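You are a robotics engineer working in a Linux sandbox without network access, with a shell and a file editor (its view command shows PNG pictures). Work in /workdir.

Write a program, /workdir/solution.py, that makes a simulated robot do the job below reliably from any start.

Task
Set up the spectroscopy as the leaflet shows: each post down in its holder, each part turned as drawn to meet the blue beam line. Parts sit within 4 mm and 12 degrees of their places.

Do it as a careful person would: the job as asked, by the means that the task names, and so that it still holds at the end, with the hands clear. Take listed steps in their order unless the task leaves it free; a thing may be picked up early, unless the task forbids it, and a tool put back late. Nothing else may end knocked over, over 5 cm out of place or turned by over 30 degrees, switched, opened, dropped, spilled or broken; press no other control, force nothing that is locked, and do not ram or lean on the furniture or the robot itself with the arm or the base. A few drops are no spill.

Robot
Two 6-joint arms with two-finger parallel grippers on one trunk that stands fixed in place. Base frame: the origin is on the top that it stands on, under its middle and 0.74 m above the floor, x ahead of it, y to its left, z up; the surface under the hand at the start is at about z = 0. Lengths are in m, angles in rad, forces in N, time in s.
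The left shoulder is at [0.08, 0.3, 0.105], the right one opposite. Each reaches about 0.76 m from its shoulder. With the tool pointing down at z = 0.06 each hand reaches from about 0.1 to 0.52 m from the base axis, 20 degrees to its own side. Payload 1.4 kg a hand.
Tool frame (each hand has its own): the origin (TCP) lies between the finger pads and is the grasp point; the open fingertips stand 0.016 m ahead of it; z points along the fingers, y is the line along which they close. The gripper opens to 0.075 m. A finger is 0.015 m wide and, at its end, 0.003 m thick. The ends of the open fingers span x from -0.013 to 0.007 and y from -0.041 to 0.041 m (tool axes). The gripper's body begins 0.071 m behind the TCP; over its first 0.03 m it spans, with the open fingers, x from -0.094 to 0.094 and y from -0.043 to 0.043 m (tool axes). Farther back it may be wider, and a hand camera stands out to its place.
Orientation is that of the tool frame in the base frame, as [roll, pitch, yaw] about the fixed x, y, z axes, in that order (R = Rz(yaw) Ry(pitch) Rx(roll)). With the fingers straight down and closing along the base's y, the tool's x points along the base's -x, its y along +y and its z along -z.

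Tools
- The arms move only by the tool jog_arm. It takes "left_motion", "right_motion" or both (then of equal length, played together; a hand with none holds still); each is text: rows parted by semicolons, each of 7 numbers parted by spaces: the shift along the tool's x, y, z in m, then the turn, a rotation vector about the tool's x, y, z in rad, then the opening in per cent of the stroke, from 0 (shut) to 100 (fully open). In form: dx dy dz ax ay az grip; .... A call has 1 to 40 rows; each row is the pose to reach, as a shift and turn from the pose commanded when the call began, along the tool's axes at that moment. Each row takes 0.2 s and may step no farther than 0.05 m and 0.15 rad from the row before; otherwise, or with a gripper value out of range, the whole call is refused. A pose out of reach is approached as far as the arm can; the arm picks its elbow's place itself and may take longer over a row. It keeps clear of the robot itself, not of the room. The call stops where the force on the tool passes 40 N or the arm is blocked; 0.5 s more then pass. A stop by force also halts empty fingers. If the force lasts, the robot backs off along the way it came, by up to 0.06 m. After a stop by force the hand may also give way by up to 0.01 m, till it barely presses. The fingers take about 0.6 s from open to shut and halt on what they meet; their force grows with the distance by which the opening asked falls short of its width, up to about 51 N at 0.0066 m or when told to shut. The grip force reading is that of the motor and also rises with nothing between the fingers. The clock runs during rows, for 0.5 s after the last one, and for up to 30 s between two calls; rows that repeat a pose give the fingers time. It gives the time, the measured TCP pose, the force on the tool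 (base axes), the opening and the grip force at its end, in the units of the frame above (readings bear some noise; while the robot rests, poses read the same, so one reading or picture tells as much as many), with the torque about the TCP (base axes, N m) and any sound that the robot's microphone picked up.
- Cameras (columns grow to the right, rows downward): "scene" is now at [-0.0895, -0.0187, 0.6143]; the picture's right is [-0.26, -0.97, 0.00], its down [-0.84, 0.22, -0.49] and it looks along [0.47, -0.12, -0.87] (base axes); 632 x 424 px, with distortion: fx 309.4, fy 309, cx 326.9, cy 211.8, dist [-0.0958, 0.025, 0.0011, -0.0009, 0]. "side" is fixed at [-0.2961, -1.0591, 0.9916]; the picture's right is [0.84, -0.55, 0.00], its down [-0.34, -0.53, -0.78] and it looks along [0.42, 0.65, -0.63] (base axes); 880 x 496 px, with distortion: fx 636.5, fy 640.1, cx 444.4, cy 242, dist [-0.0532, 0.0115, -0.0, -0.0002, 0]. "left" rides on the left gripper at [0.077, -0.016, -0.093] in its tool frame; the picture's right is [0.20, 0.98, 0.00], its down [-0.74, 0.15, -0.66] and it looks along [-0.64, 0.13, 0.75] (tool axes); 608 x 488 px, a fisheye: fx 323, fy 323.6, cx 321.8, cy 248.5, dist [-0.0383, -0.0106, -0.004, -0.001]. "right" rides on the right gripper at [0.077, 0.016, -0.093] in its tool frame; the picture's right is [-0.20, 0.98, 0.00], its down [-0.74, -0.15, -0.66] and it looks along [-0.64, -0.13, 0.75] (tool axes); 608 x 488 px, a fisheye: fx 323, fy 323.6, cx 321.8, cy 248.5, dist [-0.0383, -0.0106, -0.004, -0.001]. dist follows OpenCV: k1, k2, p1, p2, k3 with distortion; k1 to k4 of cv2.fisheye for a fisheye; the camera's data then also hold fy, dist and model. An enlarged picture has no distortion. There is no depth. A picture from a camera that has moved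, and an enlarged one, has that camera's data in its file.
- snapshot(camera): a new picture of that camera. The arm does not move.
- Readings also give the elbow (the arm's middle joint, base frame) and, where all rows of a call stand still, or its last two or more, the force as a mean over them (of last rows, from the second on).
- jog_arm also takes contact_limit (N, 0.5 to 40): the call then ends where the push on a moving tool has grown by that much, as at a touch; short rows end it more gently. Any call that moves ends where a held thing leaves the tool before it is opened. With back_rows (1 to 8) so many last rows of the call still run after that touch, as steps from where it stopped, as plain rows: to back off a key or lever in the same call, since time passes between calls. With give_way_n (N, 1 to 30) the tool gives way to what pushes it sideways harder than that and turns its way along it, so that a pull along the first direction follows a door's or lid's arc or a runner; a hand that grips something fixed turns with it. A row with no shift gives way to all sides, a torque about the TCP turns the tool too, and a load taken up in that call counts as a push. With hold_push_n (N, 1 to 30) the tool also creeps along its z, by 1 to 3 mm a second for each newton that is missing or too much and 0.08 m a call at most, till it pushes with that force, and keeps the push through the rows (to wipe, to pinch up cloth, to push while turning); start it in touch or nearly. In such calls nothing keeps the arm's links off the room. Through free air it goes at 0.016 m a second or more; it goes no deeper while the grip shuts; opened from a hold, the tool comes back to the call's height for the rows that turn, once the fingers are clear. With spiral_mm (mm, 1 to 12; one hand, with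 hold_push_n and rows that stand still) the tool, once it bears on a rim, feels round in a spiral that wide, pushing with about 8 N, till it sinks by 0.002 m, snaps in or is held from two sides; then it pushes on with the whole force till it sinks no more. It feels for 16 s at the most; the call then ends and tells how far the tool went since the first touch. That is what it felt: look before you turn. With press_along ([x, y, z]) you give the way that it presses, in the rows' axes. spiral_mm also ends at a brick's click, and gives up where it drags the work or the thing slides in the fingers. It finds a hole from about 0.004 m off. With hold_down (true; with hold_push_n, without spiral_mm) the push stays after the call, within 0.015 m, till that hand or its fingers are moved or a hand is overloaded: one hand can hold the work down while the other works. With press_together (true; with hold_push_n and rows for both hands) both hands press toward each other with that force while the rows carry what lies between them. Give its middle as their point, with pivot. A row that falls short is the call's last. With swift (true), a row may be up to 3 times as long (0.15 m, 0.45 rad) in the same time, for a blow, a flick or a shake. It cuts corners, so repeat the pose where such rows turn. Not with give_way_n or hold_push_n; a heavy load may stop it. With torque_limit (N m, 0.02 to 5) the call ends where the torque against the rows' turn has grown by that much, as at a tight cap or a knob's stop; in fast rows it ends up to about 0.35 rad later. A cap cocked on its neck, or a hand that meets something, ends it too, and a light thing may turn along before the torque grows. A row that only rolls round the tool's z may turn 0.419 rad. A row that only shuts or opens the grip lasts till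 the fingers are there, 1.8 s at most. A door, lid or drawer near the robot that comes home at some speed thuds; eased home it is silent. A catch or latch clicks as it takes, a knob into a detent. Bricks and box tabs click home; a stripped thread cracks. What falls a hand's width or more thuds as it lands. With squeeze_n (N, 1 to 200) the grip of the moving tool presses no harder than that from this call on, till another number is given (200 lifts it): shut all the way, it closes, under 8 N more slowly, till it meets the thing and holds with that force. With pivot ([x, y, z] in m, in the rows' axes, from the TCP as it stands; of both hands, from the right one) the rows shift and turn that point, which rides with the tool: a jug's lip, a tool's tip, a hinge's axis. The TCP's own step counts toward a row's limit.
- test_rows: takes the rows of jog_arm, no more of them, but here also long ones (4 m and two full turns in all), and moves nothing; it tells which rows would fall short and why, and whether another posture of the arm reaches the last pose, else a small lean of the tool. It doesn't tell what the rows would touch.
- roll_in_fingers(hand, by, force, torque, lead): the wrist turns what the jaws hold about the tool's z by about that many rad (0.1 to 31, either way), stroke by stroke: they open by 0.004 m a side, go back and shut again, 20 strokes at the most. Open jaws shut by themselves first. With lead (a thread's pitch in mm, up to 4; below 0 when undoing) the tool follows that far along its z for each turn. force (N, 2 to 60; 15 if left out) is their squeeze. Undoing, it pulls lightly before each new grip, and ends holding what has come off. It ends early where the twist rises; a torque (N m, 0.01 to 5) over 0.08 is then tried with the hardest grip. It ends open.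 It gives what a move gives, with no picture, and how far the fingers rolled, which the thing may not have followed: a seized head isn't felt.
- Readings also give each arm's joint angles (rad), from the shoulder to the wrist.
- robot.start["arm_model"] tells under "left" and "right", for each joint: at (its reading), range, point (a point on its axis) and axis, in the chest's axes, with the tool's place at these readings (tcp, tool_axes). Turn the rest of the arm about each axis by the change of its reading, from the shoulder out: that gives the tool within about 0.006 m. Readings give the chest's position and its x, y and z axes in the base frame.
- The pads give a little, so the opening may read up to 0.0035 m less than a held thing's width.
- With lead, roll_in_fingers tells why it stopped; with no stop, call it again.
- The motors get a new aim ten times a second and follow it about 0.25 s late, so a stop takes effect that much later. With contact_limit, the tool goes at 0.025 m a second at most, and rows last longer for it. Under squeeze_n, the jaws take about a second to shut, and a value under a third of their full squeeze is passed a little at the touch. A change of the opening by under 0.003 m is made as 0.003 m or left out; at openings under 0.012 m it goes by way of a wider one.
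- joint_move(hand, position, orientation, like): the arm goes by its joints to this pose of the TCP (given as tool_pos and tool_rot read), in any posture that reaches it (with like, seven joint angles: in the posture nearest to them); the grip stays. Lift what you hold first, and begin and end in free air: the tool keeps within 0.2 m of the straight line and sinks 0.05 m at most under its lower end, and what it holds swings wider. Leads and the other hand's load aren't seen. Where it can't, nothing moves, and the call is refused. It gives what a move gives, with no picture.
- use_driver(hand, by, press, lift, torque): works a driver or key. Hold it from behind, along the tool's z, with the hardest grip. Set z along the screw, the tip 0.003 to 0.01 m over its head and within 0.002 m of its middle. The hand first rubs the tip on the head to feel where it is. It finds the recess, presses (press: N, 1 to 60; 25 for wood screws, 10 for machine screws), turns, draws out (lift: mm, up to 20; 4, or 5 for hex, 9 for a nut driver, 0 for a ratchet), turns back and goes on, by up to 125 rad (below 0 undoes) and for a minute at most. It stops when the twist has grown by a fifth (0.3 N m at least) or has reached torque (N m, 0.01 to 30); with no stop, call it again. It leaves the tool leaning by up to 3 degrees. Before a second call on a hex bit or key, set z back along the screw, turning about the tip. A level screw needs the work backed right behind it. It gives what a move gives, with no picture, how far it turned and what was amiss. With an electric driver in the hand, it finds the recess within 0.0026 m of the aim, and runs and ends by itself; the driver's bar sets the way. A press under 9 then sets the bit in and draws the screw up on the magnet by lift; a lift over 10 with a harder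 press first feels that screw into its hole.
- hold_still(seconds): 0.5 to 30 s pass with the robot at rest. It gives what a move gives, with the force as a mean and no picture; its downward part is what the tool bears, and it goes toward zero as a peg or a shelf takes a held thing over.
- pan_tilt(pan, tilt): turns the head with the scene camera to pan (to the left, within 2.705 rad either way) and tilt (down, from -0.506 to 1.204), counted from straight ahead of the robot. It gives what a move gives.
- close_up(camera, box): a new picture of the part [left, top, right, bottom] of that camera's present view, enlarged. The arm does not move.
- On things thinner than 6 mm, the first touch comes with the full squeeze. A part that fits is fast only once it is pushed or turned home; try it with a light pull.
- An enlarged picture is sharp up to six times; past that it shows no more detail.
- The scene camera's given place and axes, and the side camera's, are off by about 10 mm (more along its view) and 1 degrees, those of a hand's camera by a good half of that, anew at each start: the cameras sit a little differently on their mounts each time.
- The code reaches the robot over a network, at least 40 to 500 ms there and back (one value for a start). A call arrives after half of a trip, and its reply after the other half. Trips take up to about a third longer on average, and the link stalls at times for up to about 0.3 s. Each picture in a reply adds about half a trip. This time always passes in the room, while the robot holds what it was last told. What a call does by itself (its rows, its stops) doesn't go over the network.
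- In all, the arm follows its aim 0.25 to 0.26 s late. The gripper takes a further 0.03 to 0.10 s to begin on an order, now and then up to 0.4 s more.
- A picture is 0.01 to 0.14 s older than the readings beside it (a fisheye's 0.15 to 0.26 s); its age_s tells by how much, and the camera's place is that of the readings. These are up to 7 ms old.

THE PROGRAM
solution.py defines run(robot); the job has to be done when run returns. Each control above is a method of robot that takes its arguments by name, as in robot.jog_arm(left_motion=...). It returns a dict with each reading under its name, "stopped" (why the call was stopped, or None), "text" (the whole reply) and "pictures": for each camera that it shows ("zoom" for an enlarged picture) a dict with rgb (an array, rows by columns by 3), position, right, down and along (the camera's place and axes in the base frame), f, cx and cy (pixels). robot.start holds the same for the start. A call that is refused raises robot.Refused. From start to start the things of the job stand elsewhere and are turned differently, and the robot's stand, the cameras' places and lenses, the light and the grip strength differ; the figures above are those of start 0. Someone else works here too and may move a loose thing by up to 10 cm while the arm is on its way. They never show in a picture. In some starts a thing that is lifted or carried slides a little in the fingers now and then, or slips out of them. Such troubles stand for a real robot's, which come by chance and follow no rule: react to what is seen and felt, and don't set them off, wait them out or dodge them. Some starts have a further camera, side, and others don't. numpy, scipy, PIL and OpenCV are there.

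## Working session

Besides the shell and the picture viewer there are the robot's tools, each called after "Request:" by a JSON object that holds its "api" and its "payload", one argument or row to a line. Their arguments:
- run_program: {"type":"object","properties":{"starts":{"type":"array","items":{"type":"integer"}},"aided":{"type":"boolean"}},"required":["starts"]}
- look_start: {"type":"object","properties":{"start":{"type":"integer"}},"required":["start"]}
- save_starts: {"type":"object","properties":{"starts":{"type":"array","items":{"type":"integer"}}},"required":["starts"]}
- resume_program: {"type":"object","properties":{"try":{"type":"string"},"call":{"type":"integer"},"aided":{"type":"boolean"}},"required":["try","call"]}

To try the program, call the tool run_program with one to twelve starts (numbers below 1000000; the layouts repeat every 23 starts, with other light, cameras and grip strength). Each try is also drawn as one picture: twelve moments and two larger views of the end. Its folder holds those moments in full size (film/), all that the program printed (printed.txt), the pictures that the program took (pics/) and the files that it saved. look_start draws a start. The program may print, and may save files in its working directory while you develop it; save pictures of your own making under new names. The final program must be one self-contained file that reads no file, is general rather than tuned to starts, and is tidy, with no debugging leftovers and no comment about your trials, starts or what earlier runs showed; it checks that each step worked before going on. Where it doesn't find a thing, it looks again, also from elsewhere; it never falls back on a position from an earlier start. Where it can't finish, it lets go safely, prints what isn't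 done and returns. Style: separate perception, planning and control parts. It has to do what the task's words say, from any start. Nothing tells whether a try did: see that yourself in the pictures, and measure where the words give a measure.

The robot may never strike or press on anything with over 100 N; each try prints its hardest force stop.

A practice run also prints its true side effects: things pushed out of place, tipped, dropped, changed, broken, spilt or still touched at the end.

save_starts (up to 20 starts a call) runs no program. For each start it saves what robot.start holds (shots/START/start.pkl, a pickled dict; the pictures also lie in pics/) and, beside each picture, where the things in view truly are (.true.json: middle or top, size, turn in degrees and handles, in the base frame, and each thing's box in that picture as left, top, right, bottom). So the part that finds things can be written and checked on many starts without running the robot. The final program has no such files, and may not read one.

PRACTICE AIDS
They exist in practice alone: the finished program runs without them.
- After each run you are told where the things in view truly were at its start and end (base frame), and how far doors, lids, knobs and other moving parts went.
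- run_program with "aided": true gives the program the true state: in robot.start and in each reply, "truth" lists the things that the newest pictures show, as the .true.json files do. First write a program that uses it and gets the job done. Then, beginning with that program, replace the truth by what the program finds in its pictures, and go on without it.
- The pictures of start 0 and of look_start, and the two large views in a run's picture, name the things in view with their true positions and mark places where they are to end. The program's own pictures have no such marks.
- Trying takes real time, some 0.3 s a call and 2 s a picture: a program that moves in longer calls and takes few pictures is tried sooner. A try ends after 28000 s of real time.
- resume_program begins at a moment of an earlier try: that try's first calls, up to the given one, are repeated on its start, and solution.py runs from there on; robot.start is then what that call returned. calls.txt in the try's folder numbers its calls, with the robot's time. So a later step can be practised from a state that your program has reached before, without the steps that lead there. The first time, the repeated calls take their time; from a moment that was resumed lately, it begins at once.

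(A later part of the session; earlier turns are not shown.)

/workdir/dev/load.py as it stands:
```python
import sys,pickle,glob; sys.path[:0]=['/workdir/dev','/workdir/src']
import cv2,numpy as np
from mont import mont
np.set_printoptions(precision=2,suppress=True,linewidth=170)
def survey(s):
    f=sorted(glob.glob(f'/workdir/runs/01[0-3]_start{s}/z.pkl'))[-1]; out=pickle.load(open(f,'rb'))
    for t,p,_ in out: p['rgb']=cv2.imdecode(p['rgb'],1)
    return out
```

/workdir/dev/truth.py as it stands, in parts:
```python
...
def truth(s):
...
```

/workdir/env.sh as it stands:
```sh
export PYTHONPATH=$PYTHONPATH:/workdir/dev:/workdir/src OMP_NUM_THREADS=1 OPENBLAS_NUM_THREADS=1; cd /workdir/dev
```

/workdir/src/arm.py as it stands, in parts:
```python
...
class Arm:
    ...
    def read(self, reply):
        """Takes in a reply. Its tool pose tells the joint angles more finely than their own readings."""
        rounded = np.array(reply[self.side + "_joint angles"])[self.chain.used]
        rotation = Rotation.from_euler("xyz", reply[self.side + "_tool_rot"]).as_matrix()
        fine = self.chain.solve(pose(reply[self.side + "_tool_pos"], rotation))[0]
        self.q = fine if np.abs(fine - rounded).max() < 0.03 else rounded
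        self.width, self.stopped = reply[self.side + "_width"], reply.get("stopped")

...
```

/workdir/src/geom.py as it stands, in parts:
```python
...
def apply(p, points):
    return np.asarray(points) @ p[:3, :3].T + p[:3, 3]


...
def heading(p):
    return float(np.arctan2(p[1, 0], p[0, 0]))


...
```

```bash
cd /workdir; cat src/world.py; grep -n "STANDS" -B3 -A8 src/parts.py | head -60; cat src/goals.py
```

```text
from search import *
#--
# ======================================================================
# Perception, part 4: what stands on the table, and where
# ======================================================================

IN_STAND, ON_CELL_REST = 4 * MM, 7.3 * MM
LEVELS = (0.0, IN_STAND, ON_CELL_REST, 12 * MM, BOARD_TOP, 26 * MM, HOLDER_FLOOR)
SURE, BORNE_OUT = 0.48, 0.29


class World:
    def __init__(self, feet):
        self.feet = [Thing(ARM_FOOT, pose(foot), halo=5 * MM) for foot in feet]
        self.plate, self.holders, self.stands, self.leaflet, self.parts = None, [], [], [], []
        self.area, self.trodden, self.foreseen, self.doubted = ((-0.1, 0.72), (-0.8, 0.8)), [], [], []

    @property
    def board(self):
        return self.plate.pose

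    def put_board(self, where):
        self.plate = Thing(PLATE, where)
        self.holders = [Thing(HOLDER, where @ pose((*seat, 0))) for seat in HOLDERS]

    def things(self, but=()):
        fixtures = ([self.plate] if self.plate else []) + self.holders + self.stands + self.leaflet + self.feet
        return [thing for thing in fixtures + self.parts + self.foreseen if thing not in but]

    def under(self, part):
        """The things that a part lies on or in."""
        foot = part.centre * (1, 1, 0) + Z * lowest(part.shape, part.pose)
        return [thing for thing in self.things(but=[part]) if thing.centre[2] < part.centre[2]
                and thing.shape.distances(apply(inverse(thing.pose), foot[None]))[0] < 4 * MM]

    def riders(self, part):
        """The parts that lie on a part."""
        return [other for other in self.parts if not (part.held or other.held or other.kind.has_post)
                and part in self.under(other)]

    def levels(self, kind, where):
        """Heights on which a part in about this pose could rest."""
        centre, on_post = apply(where, kind.shape.centre_of_mass), kind.has_post and where[2, 2] > 0.95
        for support in [self.plate] + self.stands:
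            if np.all(np.abs(apply(inverse(support.pose), centre)[:2]) < support.shape.high[:2]):
                levels = [support.shape.high[2]]
                if support is self.plate:
                    near = min(np.linalg.norm((holder.pose - where)[:2, 3]) for holder in self.holders) < 12 * MM
                    return [HOLDER_FLOOR] if near and on_post else levels
                if support.shape is STANDS[2]:
                    return [ON_CELL_REST] if kind.name == "cell" else levels
                return levels + [IN_STAND] * bool(on_post)
        return [0.0]


def lowest(shape, where):
    return apply(where, shape.corners)[:, 2].min()


def grid_over(area, step):
    (x0, x1), (y0, y1) = area
    return np.reshape([(x, y, 0) for x in np.arange(x0 + step / 2, x1 + step / 2, step)
                       for y in np.arange(y0 + step / 2, y1 + step / 2, step)], (-1, 3))


def area_round(point, reach, within=((-1, 1), (-1, 1))):
    return [(max(value - reach, low), min(value + reach, high)) for value, (low, high) in zip(point, within)]


def best_views(views, points, radius):
    """For each point the number of the view that shows its surroundings best, or -1."""
    rooms = []
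    for view in views:
        pixels, scale = view.project(points), view.scale(points)
        room = np.minimum(pixels, view.size - pixels).min(1) / scale
        rooms.append(np.where(room > 0, np.minimum(room / radius, 1) ** 2 * scale + room, 0))
    return np.where(np.max(rooms, axis=0) > 0, np.argmax(rooms, axis=0), -1)


def guesses_in(views, shape, paint, turns, area, grain, blockers, twins, count):
    """The likeliest poses of a shape in an area of the table, each with the view that shows it best."""
    spots = grid_over(area, 14 * grain)
    height = np.mean([(rotation @ shape.middle)[2] - lowest(shape, pose(rotation=rotation)) for rotation in turns])
    numbers, guesses = best_views(views, spots + height * Z, shape.radius + 7 * grain), []
    for number, view in enumerate(views):
        own = spots[numbers == number]
        if len(own):
            own = own[shows_paint(view, paint, own + height * Z, 7 * grain + 0.5 * shape.radius)]
            for spot in own[~hidden(view, own + (height + 0.04) * Z, blockers)]:
                for first in range(0, len(turns), 100):
                    guesses += scan(view, shape, turns[first:first + 100], spot, grain)
    guesses = [where for _, where in best_guesses(guesses, shape, twins, count)]
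    middles = np.reshape([apply(where, shape.middle) for where in guesses], (-1, 3))
    return [(views[n], where) for n, where in zip(best_views(views, middles, shape.radius), guesses) if n >= 0]


def find_fixture(views, shape, paint, turns, area, grain, blockers, slack):
    """Score and pose of something that stands flat on the table."""
    found = [(0.0, None)]
    for view, where in guesses_in(views, shape, paint, turns, area, grain, [], [np.eye(4)], 5):
        flat = belief(where, (0.03, 0.03, slack), (slack, slack, 0.5))
        where = fit_pose(view, shape, where, [flat], blockers, 1.4 * grain)[0]
        found.append((likeness(view, shape, where, blockers)[0], where))
    return max(found, key=lambda pair: pair[0])


def flattened(where):
    return pose(where[:3, 3] * (1, 1, 0), turn(Z * heading(where)))


def ball_clouds(balls):
    return [ball[:3] + ball[3] * np.r_[SLAB_NORMALS, -SLAB_NORMALS] for ball in balls]


def find_fixtures(world, views, robot_balls):
    """Finds the leaflet and the stands, which the hands have to keep clear of."""
    turns = [turn(Z * angle) for angle in np.arange(-0.3, 0.31, 0.05)]
    score, where = find_fixture(views, LEAFLET, None, turns, ((0.47, 0.7), (-0.55, 0.55)), 9 * MM, [robot_balls], 2 * MM)
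    world.leaflet = [Thing(LEAFLET, flattened(where))] if score > 0.1 else []
    world.area = area_round(where[:3, 3], 0.62, world.area) if world.leaflet else world.area
    world.stands = []
    for shape in STANDS:
        things, grain = world.things(), max(3 * MM, shape.radius / 18)
        for view in views:
            view.leave_out(ball_clouds(robot_balls) + [cloud for thing in things for cloud in thing.clouds()])
        score, where = find_fixture(views, shape, "black", spins(30, np.pi), ((0.05, 0.68), world.area[1]), grain,
                                    things + [robot_balls], 2 * MM)
        trace('fixture', score, where)
        if score > 0.1:
            world.stands.append(Thing(shape, flattened(where)))


def settle_guess(world, view, kind, where, blockers):
    """Fits a guessed pose on each level that could bear it. Gives the best score and the part."""
    shape, eye, fits = kind.shape, view.pose[:3, 3], []
    ray = eye - apply(where, shape.middle)

    def rated(fitted):
        score, in_sight = likeness(view, shape, fitted, blockers)
        return score * ramp(in_sight, 0.1, 0.45)

    starts = [(level, shifted(where, ray * (level - lowest(shape, where)) / ray[2])) for level in LEVELS]
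    for start in [p for level, p in starts if np.abs(np.subtract(world.levels(kind, p), level)).min() < 1e-4] or [where]:
        fit = fit_pose(view, shape, start, [belief(start, (0.01, 0.01, 1.5 * MM), (0.02, 0.02, 0.3))], blockers)
        fits.append((rated(fit[0]), *fit))
    best = max(fits, key=lambda fit: fit[0])
    if best[0] > 0.08:
        fit = fit_pose(view, shape, best[1], [belief(best[1], (0.01, 0.01, 5 * MM), 0.25)], blockers, 6 * MM)
        best = max(best, (0.88 * rated(fit[0]), *fit), key=lambda fit: fit[0])
    part = Thing(shape, best[1], kind)
    part.information, part.seen_in = best[2], view
    return best[0], part


def overlaps(world, part, parts):
    """Whether a part would stand where one of the parts or something else is."""
    points, upright = apply(part.pose, part.shape.skin[::5]), part.kind.has_post and part.pose[2, 2] > 0.95
    solids = [(other, -MM) for other in parts + world.feet + ([] if upright else world.stands + world.holders)]
    return (any(np.linalg.norm(part.centre - other.centre) < 0.4 * min(part.shape.radius, other.shape.radius)
                for other in parts)
            or any((other.shape.distances(apply(inverse(other.pose), points)) < least).mean() > 0.1
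                   for other, least in solids + [(leaflet, 2 * MM) for leaflet in world.leaflet]))


def turns_of(kind, thoroughness):
    """Orientations to try: the usual ways to stand, then the other ways, then any."""
    if thoroughness < 2:
        rests = kind.other_rests if thoroughness else kind.usual_rests
    else:
        heights = 1 - (2 * np.arange(40) + 1) / 40
        rests = [turn_between(np.r_[np.sqrt(1 - h * h) * np.array([np.cos(2.4 * k), np.sin(2.4 * k)]), h], Z)
                 for k, h in enumerate(heights)]
    count = 16 if thoroughness == 2 else 28
    return [spin @ rest for rest in rests
            for spin in (spins(count // kind.fold, 2 * np.pi / kind.fold) if abs(rest[2, 2]) > 0.99 else spins(count))]


def search_parts(world, views, kind, wanted, blockers, area, thoroughness):
    """Scored finds of a kind of part that are not among the world's parts yet, the best first."""
    turns, things = turns_of(kind, thoroughness), world.things()
    if not turns:
        return []
    lookalikes = world.parts + (world.holders + world.feet if kind.paint in (None, "black") else [])
    clouds = [cloud for thing in lookalikes for cloud in thing.clouds()]
    for blocker in blockers:
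        clouds += blocker.clouds() if isinstance(blocker, Thing) else ball_clouds(blocker)
    for view in views:
        view.leave_out(clouds)
    guesses = guesses_in(views, kind.shape, kind.paint, turns, area, 3 * MM, world.leaflet, kind.symmetries,
                         3 + 3 * wanted + 4 * thoroughness)
    finds = []
    for score, part in sorted((settle_guess(world, view, kind, where, things + blockers) for view, where in guesses),
                              key=lambda find: -find[0]):
        if not overlaps(world, part, world.parts + [other for _, other in finds]):
            finds.append((score, part))
    return finds


def grounded(world, part):
    """The part, set on the level that it nearly rests on. Its height is then well known."""
    drops = lowest(part.shape, part.pose) - np.array(world.levels(part.kind, part.pose))
    drop = min(drops, key=abs)
    if abs(drop) < 4 * MM and (part.kind.has_post or part.centre[2] < 0.07):
        part.pose = shifted(part.pose, -Z * drop)
        part.information = part.information + np.diag([0, 0, (0.4 * MM) ** -2, 0, 0, 0])
    return part


def loosened(information, shift):
    """What is known of a pose, for a camera that may be off by shift. Its height is better known than that."""
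    spreads = np.array([shift, shift, 0.3 * MM + 0.3 * shift, 0.006, 0.006, 0.006])
    return np.linalg.inv(np.linalg.inv(information + np.eye(6)) + np.diag(spreads ** 2))


def seated_information(part):
    """What is known of a part's pose from its being in its seat: little of its height and its turn."""
    play = (0.5 * MM, 0.012) if part.kind.has_post else (2 * MM, 0.08)
    return belief(part.pose, (play[0], play[0], 4 * MM), (play[1], play[1], 0.15))[1]


def refit(view, part, blockers, shift):
    """Fits a part anew in another picture, whose camera may be off by shift.

    Gives the score, the share in sight and the part as it is seen now."""
    expected = (part.pose, loosened(part.information, shift))
    again = Thing(part.shape, part.pose, part.kind)
    again.pose, again.information = fit_pose(view, part.shape, part.pose, [expected], blockers, max(2 * shift + MM, 4 * MM))
    return *likeness(view, part.shape, again.pose, blockers), again


def shaken(view, part, blockers):
    """A part fitted anew that may lie shifted or tilted: its score, and the part as it is seen now."""
    nudges = np.r_[np.eye(6), -np.eye(6)] * np.repeat([6 * MM, 0.2], 3)
    middle = pose(part.shape.middle)
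    starts = [part.pose @ middle @ nudge(vector) @ inverse(middle) for vector in nudges]
    again = Thing(part.shape, part.pose, part.kind)
    rival = rival_fit(view, part.shape, part.pose, starts, belief(part.pose, 7 * MM, 0.2), blockers)
    again.pose, again.information = rival or (part.pose, part.information)
    return likeness(view, part.shape, again.pose, blockers)[0], again


def missing_kinds(world):
    """How many of each kind of part are not known, coloured kinds first, as they are easiest to tell."""
    kinds = sorted(KINDS.values(), key=lambda kind: kind.paint in (None, "black"))
    known = [part.kind for part in world.parts if part not in world.doubted]
    counts = [sum(step[0] is kind for step in STEPS.values()) - known.count(kind) for kind in kinds]
    return [(kind, count) for kind, count in zip(kinds, counts) if count > 0]


def credit(world, part, standpoints, shift=3 * MM):
    """How well the standpoints with the best sight of a part bear it out, how many they count for, and the
    part as they show it together.

    A standpoint is a list of views from one place, with what blocks their sight."""
    sights = []
    for views, blockers in standpoints:
        number = best_views(views, part.centre[None], part.shape.radius)[0]
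        if number >= 0 and views[number].scale(part.centre) > 550:
            view, blockers = views[number], world.things(but=[part]) + blockers
            open_share = 1 - hidden(view, apply(part.pose, part.shape.hull_points[::4]), blockers).mean()
            sights.append((open_share * view.scale(part.centre), view, blockers))
    total, weights, telling = 0.0, 0.0, []
    for _, view, blockers in sorted(sights, key=lambda sight: -sight[0])[:5]:
        score, in_sight, again = refit(view, part, blockers, shift)
        weight = ramp(in_sight, 0.25, 0.8) * ramp(view.scale(part.centre), 400, 1200)
        total, weights = total + weight * score, weights + weight
        telling += [(weight * score, view, blockers)] * bool(view is not part.seen_in and weight * score > 0.2)
    for _, view, blockers in sorted(telling, key=lambda sight: sight[0]):
        part = refit(view, part, blockers, shift)[2]
    return total / (weights + 0.25), weights, part


def find_missing(world, searched, standpoints, thoroughness, area):
    """Adds the missing parts that one view shows beyond doubt, or that several agree on.

    Gives the scored finds that remain in doubt."""
    doubtful = []
    for views, blockers in searched:
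        for kind, count in missing_kinds(world):
            finds = search_parts(world, views, kind, count, blockers, area, thoroughness)[:count + 2]
            for score, part in (find for find in finds if count and find[0] > 0.13):
                share, weight, again = credit(world, part, standpoints)
                trace('cand', kind.name, thoroughness, score, share, weight, part)
                if (share > BORNE_OUT and weight > 1.5) or (score > SURE and not thoroughness and share > 0.2):
                    world.parts.append(grounded(world, again))
                    count -= 1
                else:
                    doubtful.append((max(share, 0.6 * score) / (1 + thoroughness), part))
    return doubtful
167-HOLDER = Shape([rod(2, (0, 0), (20.7, 55.7), 12, "black")], spacing=4 * MM)
168-BOARD = Shape(PLATE.pieces + [rod(2, seat / MM, (20.7, 55.7), 12, "black", sides=12) for seat in HOLDERS],
169-              spacing=5 * MM)
170:STANDS = [Shape([block((-x, x), (-y, y), (0, 26), "black")], spacing=6 * MM) for x, y in ((68, 103), (66, 60))]
171-CELL_REST = Shape([block((-28, 28), (-19, 19), (0, 4.4), "black")] + vees((19, 28), 4.4, "black"))
172:STANDS.append(CELL_REST)
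173-LEAN = turn(Y * np.radians(28))
174-LEAFLET = Shape([solid([LEAN @ (x, y, z) for x in (0, 2) for y in (-210, 210) for z in (1, 302)], "grey")],
175-                [outline([LEAN @ corner for corner in ((0, -y, 7), (0, y, 7), (0, y, z), (0, -y, z))], LEAN @ -X)
176-                 for y, z in ((202, 140), (67.5, 271))], spacing=12 * MM)
177-
178-
179-class Thing:
180-    """A shape at a pose. It hides from a camera what lies within its halo."""
from plan import *
#--
# ======================================================================
# Planning, part 3: what the leaflet asks for
# ======================================================================

def nearest_twin(part, wanted):
    """Among the poses that look the same as a part's, the one nearest to a wanted pose."""
    where = min((part.pose @ twin for twin in part.kind.symmetries), key=lambda p: gap(p, wanted)[1])
    if part.kind.name == "cell":
        roll = turn_vector(inverse(where) @ wanted)[0]
        where = where @ turned_about(np.eye(4), part.shape.middle, turn(X * roll))
    return where


def misfit(part, goal):
    """How far a part is from a goal, as a share of what is aimed at, which is well inside the task's limits."""
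    error = pose_error(nearest_twin(part, goal), goal, part.shape.middle)
    return max(np.linalg.norm(error[:2]) / (3 * MM), error[2] / (3 * MM), -error[2] / (6 * MM),
               np.linalg.norm(error[3:]) / 0.1)


def goals_of(world, name):
    """The places that meet a step of the leaflet; none, while the part that bears them is not set up."""
    kind, seat, degrees = STEPS[name]
    if kind.has_post:
        number = int(np.argmin(np.linalg.norm(HOLDERS - np.array(seat) * MM, axis=1)))
        return [Place(in_holder(world, number, np.radians(degrees)) @ twin, holder=number, final=True)
                for twin in kind.symmetries]
    carriers = [part_of(world, other, 2.0) for other in seat[1:]]
    if not all(carriers):
        return []
    period = 2 * np.pi / carriers[0].kind.fold
    drawn = heading(world.board) + np.radians(degrees) - heading(carriers[0].pose)
    where = carriers[0].pose @ pose(Z * seat[0] * MM, turn(Z * period * round(drawn / period)))
    where[2, 3] = HOLDER_FLOOR + seat[0] * MM
    return [Place(where @ twin, carriers=carriers, final=True) for twin in kind.symmetries]


def part_of(world, name, tolerance):
    """The part that meets a step of the leaflet, or None."""
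    return next((part for goal in goals_of(world, name)[:1] for part in world.parts
                 if part.kind is STEPS[name][0] and not part.held and misfit(part, goal.pose) < tolerance), None)
```

```bash
. /workdir/env.sh; cat > x5.py <<'E'
from rp import *
import re
for d in sorted(glob.glob('/workdir/runs/02[234]_*')):
    if not os.path.exists(d+'/world0.pkl'): continue
    w=pickle.load(open(d+'/world0.pkl','rb')); L=int(d.split('start')[1])%23; T=truth(L)
    sc=re.findall(r'fixture (\S+)',open(d+'/log.txt').read())
    rest=[(np.round(p[:2,3]*1e3).tolist(),round(np.degrees(heading(p)))) for i,p in w['stands'] if i==2]
    cell=[(np.round(apply(p,KINDS['cell'].shape.middle)*1e3).tolist(),round(np.degrees(heading(p)))) for n,p in w['parts'] if n=='cell']
    print(d[14:],L,sc[:3],rest,[(o['centre'],o.get('turn')) for o in T if 'rest' in o['name']],'cell',cell,[o['centre'][2] for o in T if 'vapour' in o['name']])
E
python x5.py
```

```text
022_start69 0 ['0.68', '0.66', '0.46'] [([291.0, -426.0], 90)] [([0.29, -0.425, 0.007], None)] cell [([357.0, -627.0, 12.0], 49)] [0.013]
022_start70 1 ['0.73', '0.79', '0.50'] [([291.0, -230.0], 90)] [([0.29, -0.225, 0.007], None)] cell [([130.0, -198.0, 10.0], 162)] [0.013]
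022_start71 2 ['0.62', '0.77', '0.48'] [([289.0, -283.0], 89)] [([0.29, -0.275, 0.007], None)] cell [([177.0, -253.0, 14.0], 53)] [0.013]
022_start73 4 ['0.54', '0.58', '0.64'] [([292.0, -23.0], 90)] [] cell [([531.0, -24.0, 12.0], 73)] [0.013]
022_start75 6 ['0.71', '0.64', '0.49'] [([293.0, -426.0], 90)] [([0.29, -0.425, 0.007], None)] cell [([611.0, -433.0, 13.0], 10)] [0.013]
022_start76 7 ['0.55', '0.73', '0.58'] [([291.0, -22.0], 90)] [] cell [([75.0, 157.0, 12.0], 16)] [0.013]
022_start77 8 ['0.71', '0.68', '0.34'] [([294.0, -275.0], 91)] [([0.29, -0.275, 0.007], None)] cell [([249.0, -143.0, 13.0], 79)] [0.013]
022_start91 22 ['0.75', '0.73', '0.48'] [([289.0, -327.0], 90)] [([0.29, -0.325, 0.007], None)] cell [([232.0, -412.0, 13.0], -5)] [0.013]
023_start114 22 ['0.75', '0.71', '0.46'] [([291.0, -330.0], 90)] [([0.29, -0.325, 0.007], None)] cell [([234.0, -414.0, 13.0], 174)] [0.013]
023_start72 3 ['0.81', '0.64', '0.46'] [([289.0, -331.0], 90)] [([0.29, -0.325, 0.007], None)] cell [([198.0, -372.0, 13.0], 30)] [0.013]
023_start74 5 ['0.55', '0.80', '0.11'] [([259.0, -204.0], 93)] [([0.255, -0.208, 0.007], None)] cell [([259.0, -205.0, 20.0], 92)] [0.02]
023_start78 9 ['0.79', '0.62', '0.49'] [([290.0, -426.0], 90)] [([0.29, -0.425, 0.007], None)] cell [([555.0, -441.0, 12.0], 115)] [0.013]
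023_start79 10 ['0.54', '0.72', '0.47'] [([291.0, -228.0], 90)] [([0.29, -0.225, 0.007], None)] cell [([353.0, -458.0, 12.0], 155)] [0.013]
023_start80 11 ['0.77', '0.67', '0.44'] [([294.0, -324.0], 90)] [([0.29, -0.325, 0.007], None)] cell [([364.0, -563.0, 12.0], 96)] [0.013]
023_start81 12 ['0.64', '0.68', '0.45'] [([289.0, -328.0], 90)] [([0.29, -0.325, 0.007], None)] cell [([111.0, -131.0, 11.0], 46)] [0.013]
023_start94 2 ['0.61', '0.78', '0.47'] [([292.0, -277.0], 90)] [([0.29, -0.275, 0.007], None)] cell [([180.0, -249.0, 12.0], 54)] [0.013]
024_start82 13 ['0.81', '0.54', '0.42'] [([294.0, -524.0], 91)] [] cell [([519.0, -547.0, 13.0], 95)] [0.013]
024_start83 14 ['0.58', '0.73', '0.45'] [([293.0, -223.0], 90)] [([0.29, -0.225, 0.007], None)] cell [([435.0, 45.0, 13.0], 85)] [0.013]
024_start84 15 ['0.58', '0.76', '0.18'] [([106.0, -589.0], 0)] [([0.296, -0.217, 0.007], None)] cell [([298.0, -228.0, 13.0], 63)] [0.02]
024_start85 16 ['0.59', '0.62', '0.45'] [([290.0, -132.0], 90)] [([0.29, -0.125, 0.007], None)] cell [([474.0, 158.0, 13.0], 112)] [0.013]
024_start86 17 ['0.84', '0.56', '0.41'] [([288.0, -527.0], 90)] [([0.29, -0.525, 0.007], None)] cell [([297.0, -361.0, 13.0], 7)] [0.013]
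024_start87 18 ['0.53', '0.77', '0.11'] [([274.0, -39.0], 81)] [] cell [([279.0, -40.0, 20.0], 81)] [0.02]
024_start88 19 ['0.60', '0.56', '0.42'] [([248.0, -369.0], 91)] [([0.24, -0.375, 0.007], None)] cell [([181.0, -479.0, 13.0], 167)] [0.013]
024_start89 20 ['0.54', '0.64', '0.49'] [([288.0, -134.0], 89)] [([0.29, -0.125, 0.007], None)] cell [([151.0, -186.0, 13.0], 139)] [0.013]
```

```bash
cd /workdir; grep -v " mv \|cand\|calshot\|dots\|registered\|holders\|inhand\|^\[[ 0-9]*\]      " runs/024_start87/log.txt | awk '/PLAN front mirror/{f=1} f' | awk -F'[][]' '{split($2,a," "); if (a[2]>1237) print}' | cut -c6-135 | grep -v "update cube table\|update cradle" | head -130
```

```text
 1239]  down to -2.5 [ 1.  -0.5 -0.1] [-0.2 -0.5 -0.2] F [ 0.3 -0.4  1.1]
 1244]   update cube 0.26 sight 0.74 [-1.1  0.5  0.8] [ 0.4  0.8 -0.2] at [442.4 212.5 101.6] v100_cube
 1244] PLAN cell 4.1 L w25/41/41 lean 14/14 goal
 1252]   update cell 0.56 sight 1.00 [-0.6  0.2 -0.2] [ 0.  -0.2  0.1] at [278.7 -40.   20. ] v101_cell
 1256]   update cell 0.55 sight 1.00 [0.4 0.  0.2] [ 0.  -0.1  0.1] at [279.2 -39.9  20.3] v102_cell
 1265]  closed cell width 25.0 of 25.4 [ 0.   0.9 -0.8] [ 0.2 -0.  -0.3]
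 1290]  down to -1.5 [0.1 0.2 1.8] [-0.  -0.1  0. ] F [-1.7  0.1 -1.5]
 1292]  down to -2.5 [0.6 0.2 1.8] [ 0.  -0.4  0. ] F [-1.1 -0.3 -0.5]
 1298]   update cell 0.44 sight 0.94 [0.1 0.7 1.9] [-0.1 -1.4 -0.2] at [444.4 296.4 103.4] v108_cell
 1298] PLAN front mirror 19.2 L w50/66/66 lean 45/45 table, R w50/66/66 lean 45/45 H4, L~ w44/60/60 lean 15/15 goal
 1308]   update mirror 0.49 sight 1.00 [0. 0. 0.] [-0.   0.3 -0.2] at [439.7 674.4  21.9] v109_mirror
 1312]   update mirror 0.47 sight 1.00 [0. 0. 0.] [-0.2  0.3 -0. ] at [439.7 674.4  21.9] v110_mirror
 1319]  closed mirror width 50.7 of 50.7 [0.2 0.2 0.1] [0.1 0.1 0.2]
 1346]  down to -2.5 [-0.8 -1.1  1.6] [-0.4  0.  -0.6] F [ 0.1  2.2 -0.5]
 1348]  down to -2.5 [-0.4 -0.9  1.4] [-0.6 -0.1 -0.6] F [-0.6  0.4  0.2]
 1354]   update mirror 0.47 sight 1.00 [ 0.   1.5 -1. ] [-0.4 -0.  -0.8] at [160.   -8.5  21. ] v114_mirror
 1354] PLAN front mirror 9.0 R w50/66/66 lean 44/45 H4, L~ w44/60/60 lean 15/15 goal
 1372]   update mirror 0.44 sight 1.00 [-0.7  0.1  0.9] [-0.1  0.3  0.2] at [159.3  -8.3  21.8] v115_mirror
 1375]   update mirror 0.46 sight 1.00 [-0.1 -0.2  0.2] [-0.3  0.3 -0.1] at [159.1  -8.5  22. ] v116_mirror
 1382]  closed mirror width 50.7 of 50.7 [-0.3  0.2  0.8] [ 0.1 -0.1 -0.2]
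 1412]  down to 20.0 [ 3.1  6.1 29.9] [ 1.3 -0.9  0.2] F [0.4 0.3 0.8]
 1426]  down to 20.0 [-0.1 -1.1 21. ] [0.4 0.1 0.1] F [ 0.1 -0.1 -2. ]
 1429]  down to -2.5 [-1.4 -0.3  0.6] [0.4 0.1 0.3] F [1.8 1.1 0.1]
 1435]   update mirror 0.38 sight 0.89 [ 0.5 -0.  -0.1] [ 0.7  0.3 -0.5] at [281.  133.1  74.1] v121_mirror
 1435] PLAN front mirror 2.8 L~ w44/60/60 lean 14/15 goal
 1448]   update mirror 0.48 sight 0.90 [-0.1 -0.7  0.1] [-0.2 -0.   0.5] at [280.9 132.4  74.2] v122_mirror
 1451]   update mirror 0.50 sight 0.89 [-0.2  0.   0. ] [-0.1  0.1  0.1] at [280.7 132.4  74.2] v123_mirror
 1458]  closed mirror width 43.4 of 44.0 [-0.4 -0.5 -0.1] [ 0.1 -0.  -0.3]
 1465]  down to -2.5 [-0.4 -0.9 -0.4] [-0.3  0.2 -0. ] F [ 1.9 -1.1  2.2]
 1470]   update mirror 0.50 sight 0.89 [-0.2 -0.3  0.1] [ 0.1 -0.2  0.3] at [281.1 131.4  74.3] v124_mirror
 1470] PLAN iris 3.4 L w10/26/26 lean 14/15 goal
 1476]   update iris 0.65 sight 0.99 [0. 0. 0.] [-0.   0.   0.2] at [292.2  58.8  48.2] v125_iris
 1480]   update iris 0.61 sight 0.99 [0. 0. 0.] [ 0.1  0.1 -0.3] at [292.2  58.8  48.2] v126_iris
 1487]  closed iris width 9.4 of 10.0 [-0.3 -0.1  1.2] [-0.  -0.2 -0.2]
 1511]  down to 20.0 [ 0.8  0.1 21.2] [-0.1 -0.1 -0. ] F [ 0.7 -0.9  0.1]
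 1514]  down to -2.5 [ 1.2 -0.  -1. ] [-0.1 -0.2 -0. ] F [ 0.  -0.2 -2.2]
 1516]  down to -5.5 [ 0.9 -1.1 -1.5] [-0.3 -0.5 -0.1] F [ 0.6 -0.3  1.3]
 1522]   update iris 0.44 sight 0.78 [ 0.3  0.3 -0.4] [-0.   0.1  2.1] at [300.1 217.   75.8] v130_iris
 1522] PLAN waveplate 5.9 L w15/31/31 lean 29/30 goal
 1529]   update waveplate 0.44 sight 0.93 [0. 0. 0.] [ 0.  -0.2  0.2] at [452.6 450.9  47.8] v131_waveplate
 1533]   update waveplate 0.50 sight 0.91 [ 0.2 -0.3 -0.1] [-0.1 -0.   0.2] at [452.8 450.6  47.6] v132_waveplate
 1539]  closed waveplate width 14.3 of 15.0 [ 0.1  0.5 -0.8] [0.2 0.  0.1]
 1565]  down to 20.0 [ 0.8  0.8 20.5] [0.1 0.1 0.2] F [ 0.2  0.  -0.5]
 1568]  down to -2.5 [ 1.3  0.3 -0.5] [-0.1 -0.5  0.2] F [-0.5 -0.2 -0.1]
 1574]   update waveplate 0.49 sight 0.80 [ 0.  -0.1  0.2] [ 0.2  0.  -0. ] at [300.1 292.7  73.9] v136_waveplate
 1574] PLAN collimator 4.2 L w11/27/27 lean 14/15 goal
 1581]   update collimator 0.63 sight 1.00 [0.2 0.5 0.3] [0.1 0.3 0.8] at [150.8 572.9  46.3] v137_collimator
 1584]   update collimator 0.63 sight 0.98 [0.1 0.5 0.2] [0.  0.2 0.2] at [150.9 573.4  46.5] v138_collimator
 1593]  closed collimator width 11.4 of 11.8 [-0.1  0.1  0.9] [ 0.2  0.  -0.3]
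 1621]  down to 20.0 [ 0.6  0.1 22.3] [ 0.1 -0.4  0.2] F [ 0.5  0.3 -0.7]
 1624]  down to -2.5 [ 1.1  0.3 -0.3] [-0.  -0.3  0. ] F [-0.1  0.4 -0.9]
 1629]   update collimator 0.47 sight 0.84 [0.2 0.2 0.1] [0.5 0.1 1.3] at [300.6 374.1  71.8] v142_collimator
 1629] PLAN jacket 19.6 R w35/51/51 lean 30/30 table, L w53/69/69 lean 15/14 goal
 1629] PLAN jacket 19.6 R w35/51/51 lean 30/30 table, L w53/69/69 lean 15/14 goal
 1647]   update jacket 0.15 sight 0.99 [ 2.  -3.1 -0.1] [-0.3  0.  -0.1] at [ 139.  -232.8   16.1] v143_jacket
 1647] PRINT the jacket is not where it was
 1657] world 3 1 []
 1657] PLAN jacket inf 
 1695]   review jacket 0.34 w2.2 [-0.7 -2.6  0.2] [-0.4  1.1  0.3]
 1695] PLAN jacket inf 
 1695] PLAN jacket inf 
 1695] PLAN jacket inf 
 1728]   review jacket 0.40 w2.8 [ 0.2 -0.2  0. ] [ 1.   0.7 -0.5]
 1922] world 3 1 [('jacket', 1)]
 1922] PLAN jacket inf 
 1922] PLAN jacket inf 
 1973]   review cube table 0.45 w0.9 [ 0.1  0.  -0.4] [-0.1 -0.  -0.6]
 1973]   review detector 0.49 w3.6 [-0.3 -0.1  1. ] [ 0.1 -0.3 -0.2]
 1973]   review collimator 0.36 w0.7 [-0.4 -0.   0.3] [-0.1 -0.2 -0.7]
 1973]   review iris 0.46 w4.0 [-0.4 -0.3  0.3] [ 0.1 -0.4 -1.9]
 1973]   review waveplate 0.45 w2.8 [-0.5  0.4 -0.1] [ 0.2 -0.1 -0.2]
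 1973]   review cradle 0.28 w1.1 [0. 0. 0.] [0. 0. 0.]
 1973]   review mirror 0.40 w3.1 [-0.1  0.6  0.3] [-0.3  0.8 -7.6]
 1973]   review mirror 0.36 w1.9 [0.1 0.2 0.1] [-0.1 -0.1  0.4]
 1973]   review mirror 0.37 w1.7 [ 0.1 -0.4 -0.2] [-0.1 -0.2 -0.7]
 1973]   review cell 0.28 w2.5 [-0.7  0.1  0.6] [0.3 0.2 0.7]
 1973]   review cube 0.19 w3.0 [0. 0. 0.] [0. 0. 0.]
 1973] PLAN cube table 6.0 L~ w32/48/48 lean 14/15 goal
 1992]  closed cube table width 31.2 of 32.0 [-0.1 -0.6 -0.5] [ 0.1  0.  -0.2]
 2000]  down to -2.5 [ 1.5 -0.9 -0.4] [-0.3 -0.   0.2] F [ 3.  -1.1  2.3]
 2006] PLAN cube 10.1 L w20/36/36 lean 15/15 table, L w20/36/36 lean 15/15 goal
 2010]   update cube 0.28 sight 0.83 [ 0.1 -1.3 -0.9] [ 0.3 -1.3  1.4] at [443.2 211.9 101.3] v147_cube
 2014]   update cube 0.26 sight 0.75 [ 0.1  0.  -0.1] [ 0.2 -0.4  0.3] at [443.2 211.9 101.2] v148_cube
 2024]  closed cube width 19.5 of 20.0 [ 0.3  0.4 -1.1] [-0.  -0.   0.1]
 2045]  down to -2.5 [ 1.1 -1.9  2. ] [-0.7 -0.3  0.1] F [ 0.9 -1.1  1.6]
 2047]  down to -2.5 [ 1.9 -1.5  1.7] [-0.6 -0.3  0. ] F [-0.2 -0.6  1.2]
 2053]   update cube 0.24 sight 1.00 [-0.7  2.4 -2.3] [-0.7 -0.8  0.3] at [179.3 -47.6   7.8] v151_cube
 2053] PLAN cube 5.4 L w20/36/36 lean 14/15 goal
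 2060]   update cube 0.20 sight 1.00 [-3.6 -0.4 -0.6] [-0.1 -0.3 -0.2] at [175.8 -48.    7.2] v152_cube
 2060] PRINT the cube is not where it was
 2104] world 3 1 []
 2104] PLAN cube 28.2 R w20/36/36 lean 0/0 table, R w20/36/36 lean 44/45 table, R w20/36/36 lean 44/45 table, L w20/36/36 lean 15/
 2104] PLAN cube 28.2 R w20/36/36 lean 0/0 table, R w20/36/36 lean 44/45 table, R w20/36/36 lean 44/45 table, L w20/36/36 lean 15/
 2121]   update cube 0.48 sight 1.00 [-2.3  0.6 -0. ] [-0.1  0.1 -1. ] at [179.3 -46.7  10.1] v153_cube
 2125]   update cube 0.49 sight 1.00 [-1.   0.4 -0.2] [-0.4 -0.1 -0.4] at [178.3 -46.3   9.9] v154_cube
 2134]  closed cube width 19.5 of 20.0 [-0.6 -1.   0.2] [0.1 0.1 0. ]
 2153]  down to -2.5 [0.2 0.1 0.1] [ 0.3 -0.1 -0.1] F [-0.8  0.8  1.8]
 2155]  down to -2.5 [0.1 0.1 0.1] [ 0.5 -0.2  0. ] F [0.2 0.  1.5]
 2160]   update cube 0.57 sight 1.00 [-1.6  0.9 -0.1] [-0.9  1.5 -0.4] at [178.4 -49.1  10. ] v157_cube
 2160] PLAN cube 22.7 R w20/36/36 lean 43/45 table, R w20/36/36 lean 44/45 table, L w20/36/36 lean 15/15 goal
 2168]   update cube 0.60 sight 1.00 [-1.5  0.3  0. ] [-0.3 -1.1 -0.3] at [176.9 -48.7  10. ] v158_cube
 2172]   update cube 0.53 sight 1.00 [ 0.5  0.8 -0.5] [ 0.3 -0.9 -0.2] at [177.4 -47.9   9.5] v159_cube
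 2180]  closed cube width 19.5 of 20.0 [0.3 1.  0.2] [-0.1  0.2  0.3]
 2207]  down to -2.5 [0.4 0.2 7.7] [-0.   0.3  0. ] F [ 0.8 -0.1  7.5]
 2209]  down to -2.5 [0.4 0.3 7.3] [ 0.2 -0.1 -0.1] F [-0.5 -0.1  7.7]
 2215]   update cube 0.61 sight 1.00 [-2.4  1.4  0.1] [-3.   0.5 -0.3] at [ 237.6 -128.6   10.1] v162_cube
 2215] PLAN cube 14.0 L w20/36/36 lean 46/45 table, L w20/36/36 lean 15/15 goal
 2232]   update cube 0.22 sight 1.00 [-0.7  2.   0.6] [0.3 0.2 0.1] at [ 236.9 -126.6   10.6] v163_cube
 2232] PRINT the cube is not where it was
 2240] world 3 1 []
 2240] PLAN cube 4.3 L w20/36/36 lean 15/15 goal
 2263]   update cube 0.50 sight 1.00 [-2.8  0.2 -0. ] [-0.1 -0.1 -0.3] at [ 238.4 -127.    10.2] v164_cube
 2266]   update cube 0.39 sight 1.00 [-1.3 -0.2 -0.1] [-0.  -0.1  0.2] at [ 237.  -127.2   10.1] v165_cube
 2274]  closed cube width 19.5 of 20.0 [-0.  -0.5  1.5] [-0.   0.   0.1]
 2295]  down to -3.1 [ 0.3 -0.5 -0.6] [ 0.1 -0.4 -0.2] F [ 1.4 -0.9 -0.3]
 2297]  down to -2.5 [ 0.4  0.1 -1.3] [-0.  -0.2 -0.2] F [-1.  -0.4 -0.4]
 2299]  down to -5.5 [ 0.4  0.2 -1.3] [ 0.  -0.6 -0.2] F [ 1.4 -0.3  1.9]
 2305]   update cube 0.50 sight 0.82 [ 0.1  0.2 -0.2] [1.2 1.4 0.1] at [443.8 212.3 100.6] v171_cube
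 2305] PLAN jacket inf 
 2305] PLAN jacket inf 
 2329]   review jacket 0.45 w0.5 [-0.1 -0.  -1.2] [-1.  -1.5  0.1]
 2340] world 3 1 []
 2340] PLAN jacket inf 
 2340] PLAN jacket inf 
 2340] PLAN jacket inf 
 2387]   review jacket 0.60 w1.4 [-0.5 -2.2  0.4] [ 0.9 -1.1  0.2]
 2560] world 3 1 [('jacket', 1)]
 2560] PLAN jacket inf 
 2560] PLAN jacket inf 
 2604]   review cube table 0.48 w1.5 [0.1 0.3 0.3] [ 0.1 -0.1  0.3]
```

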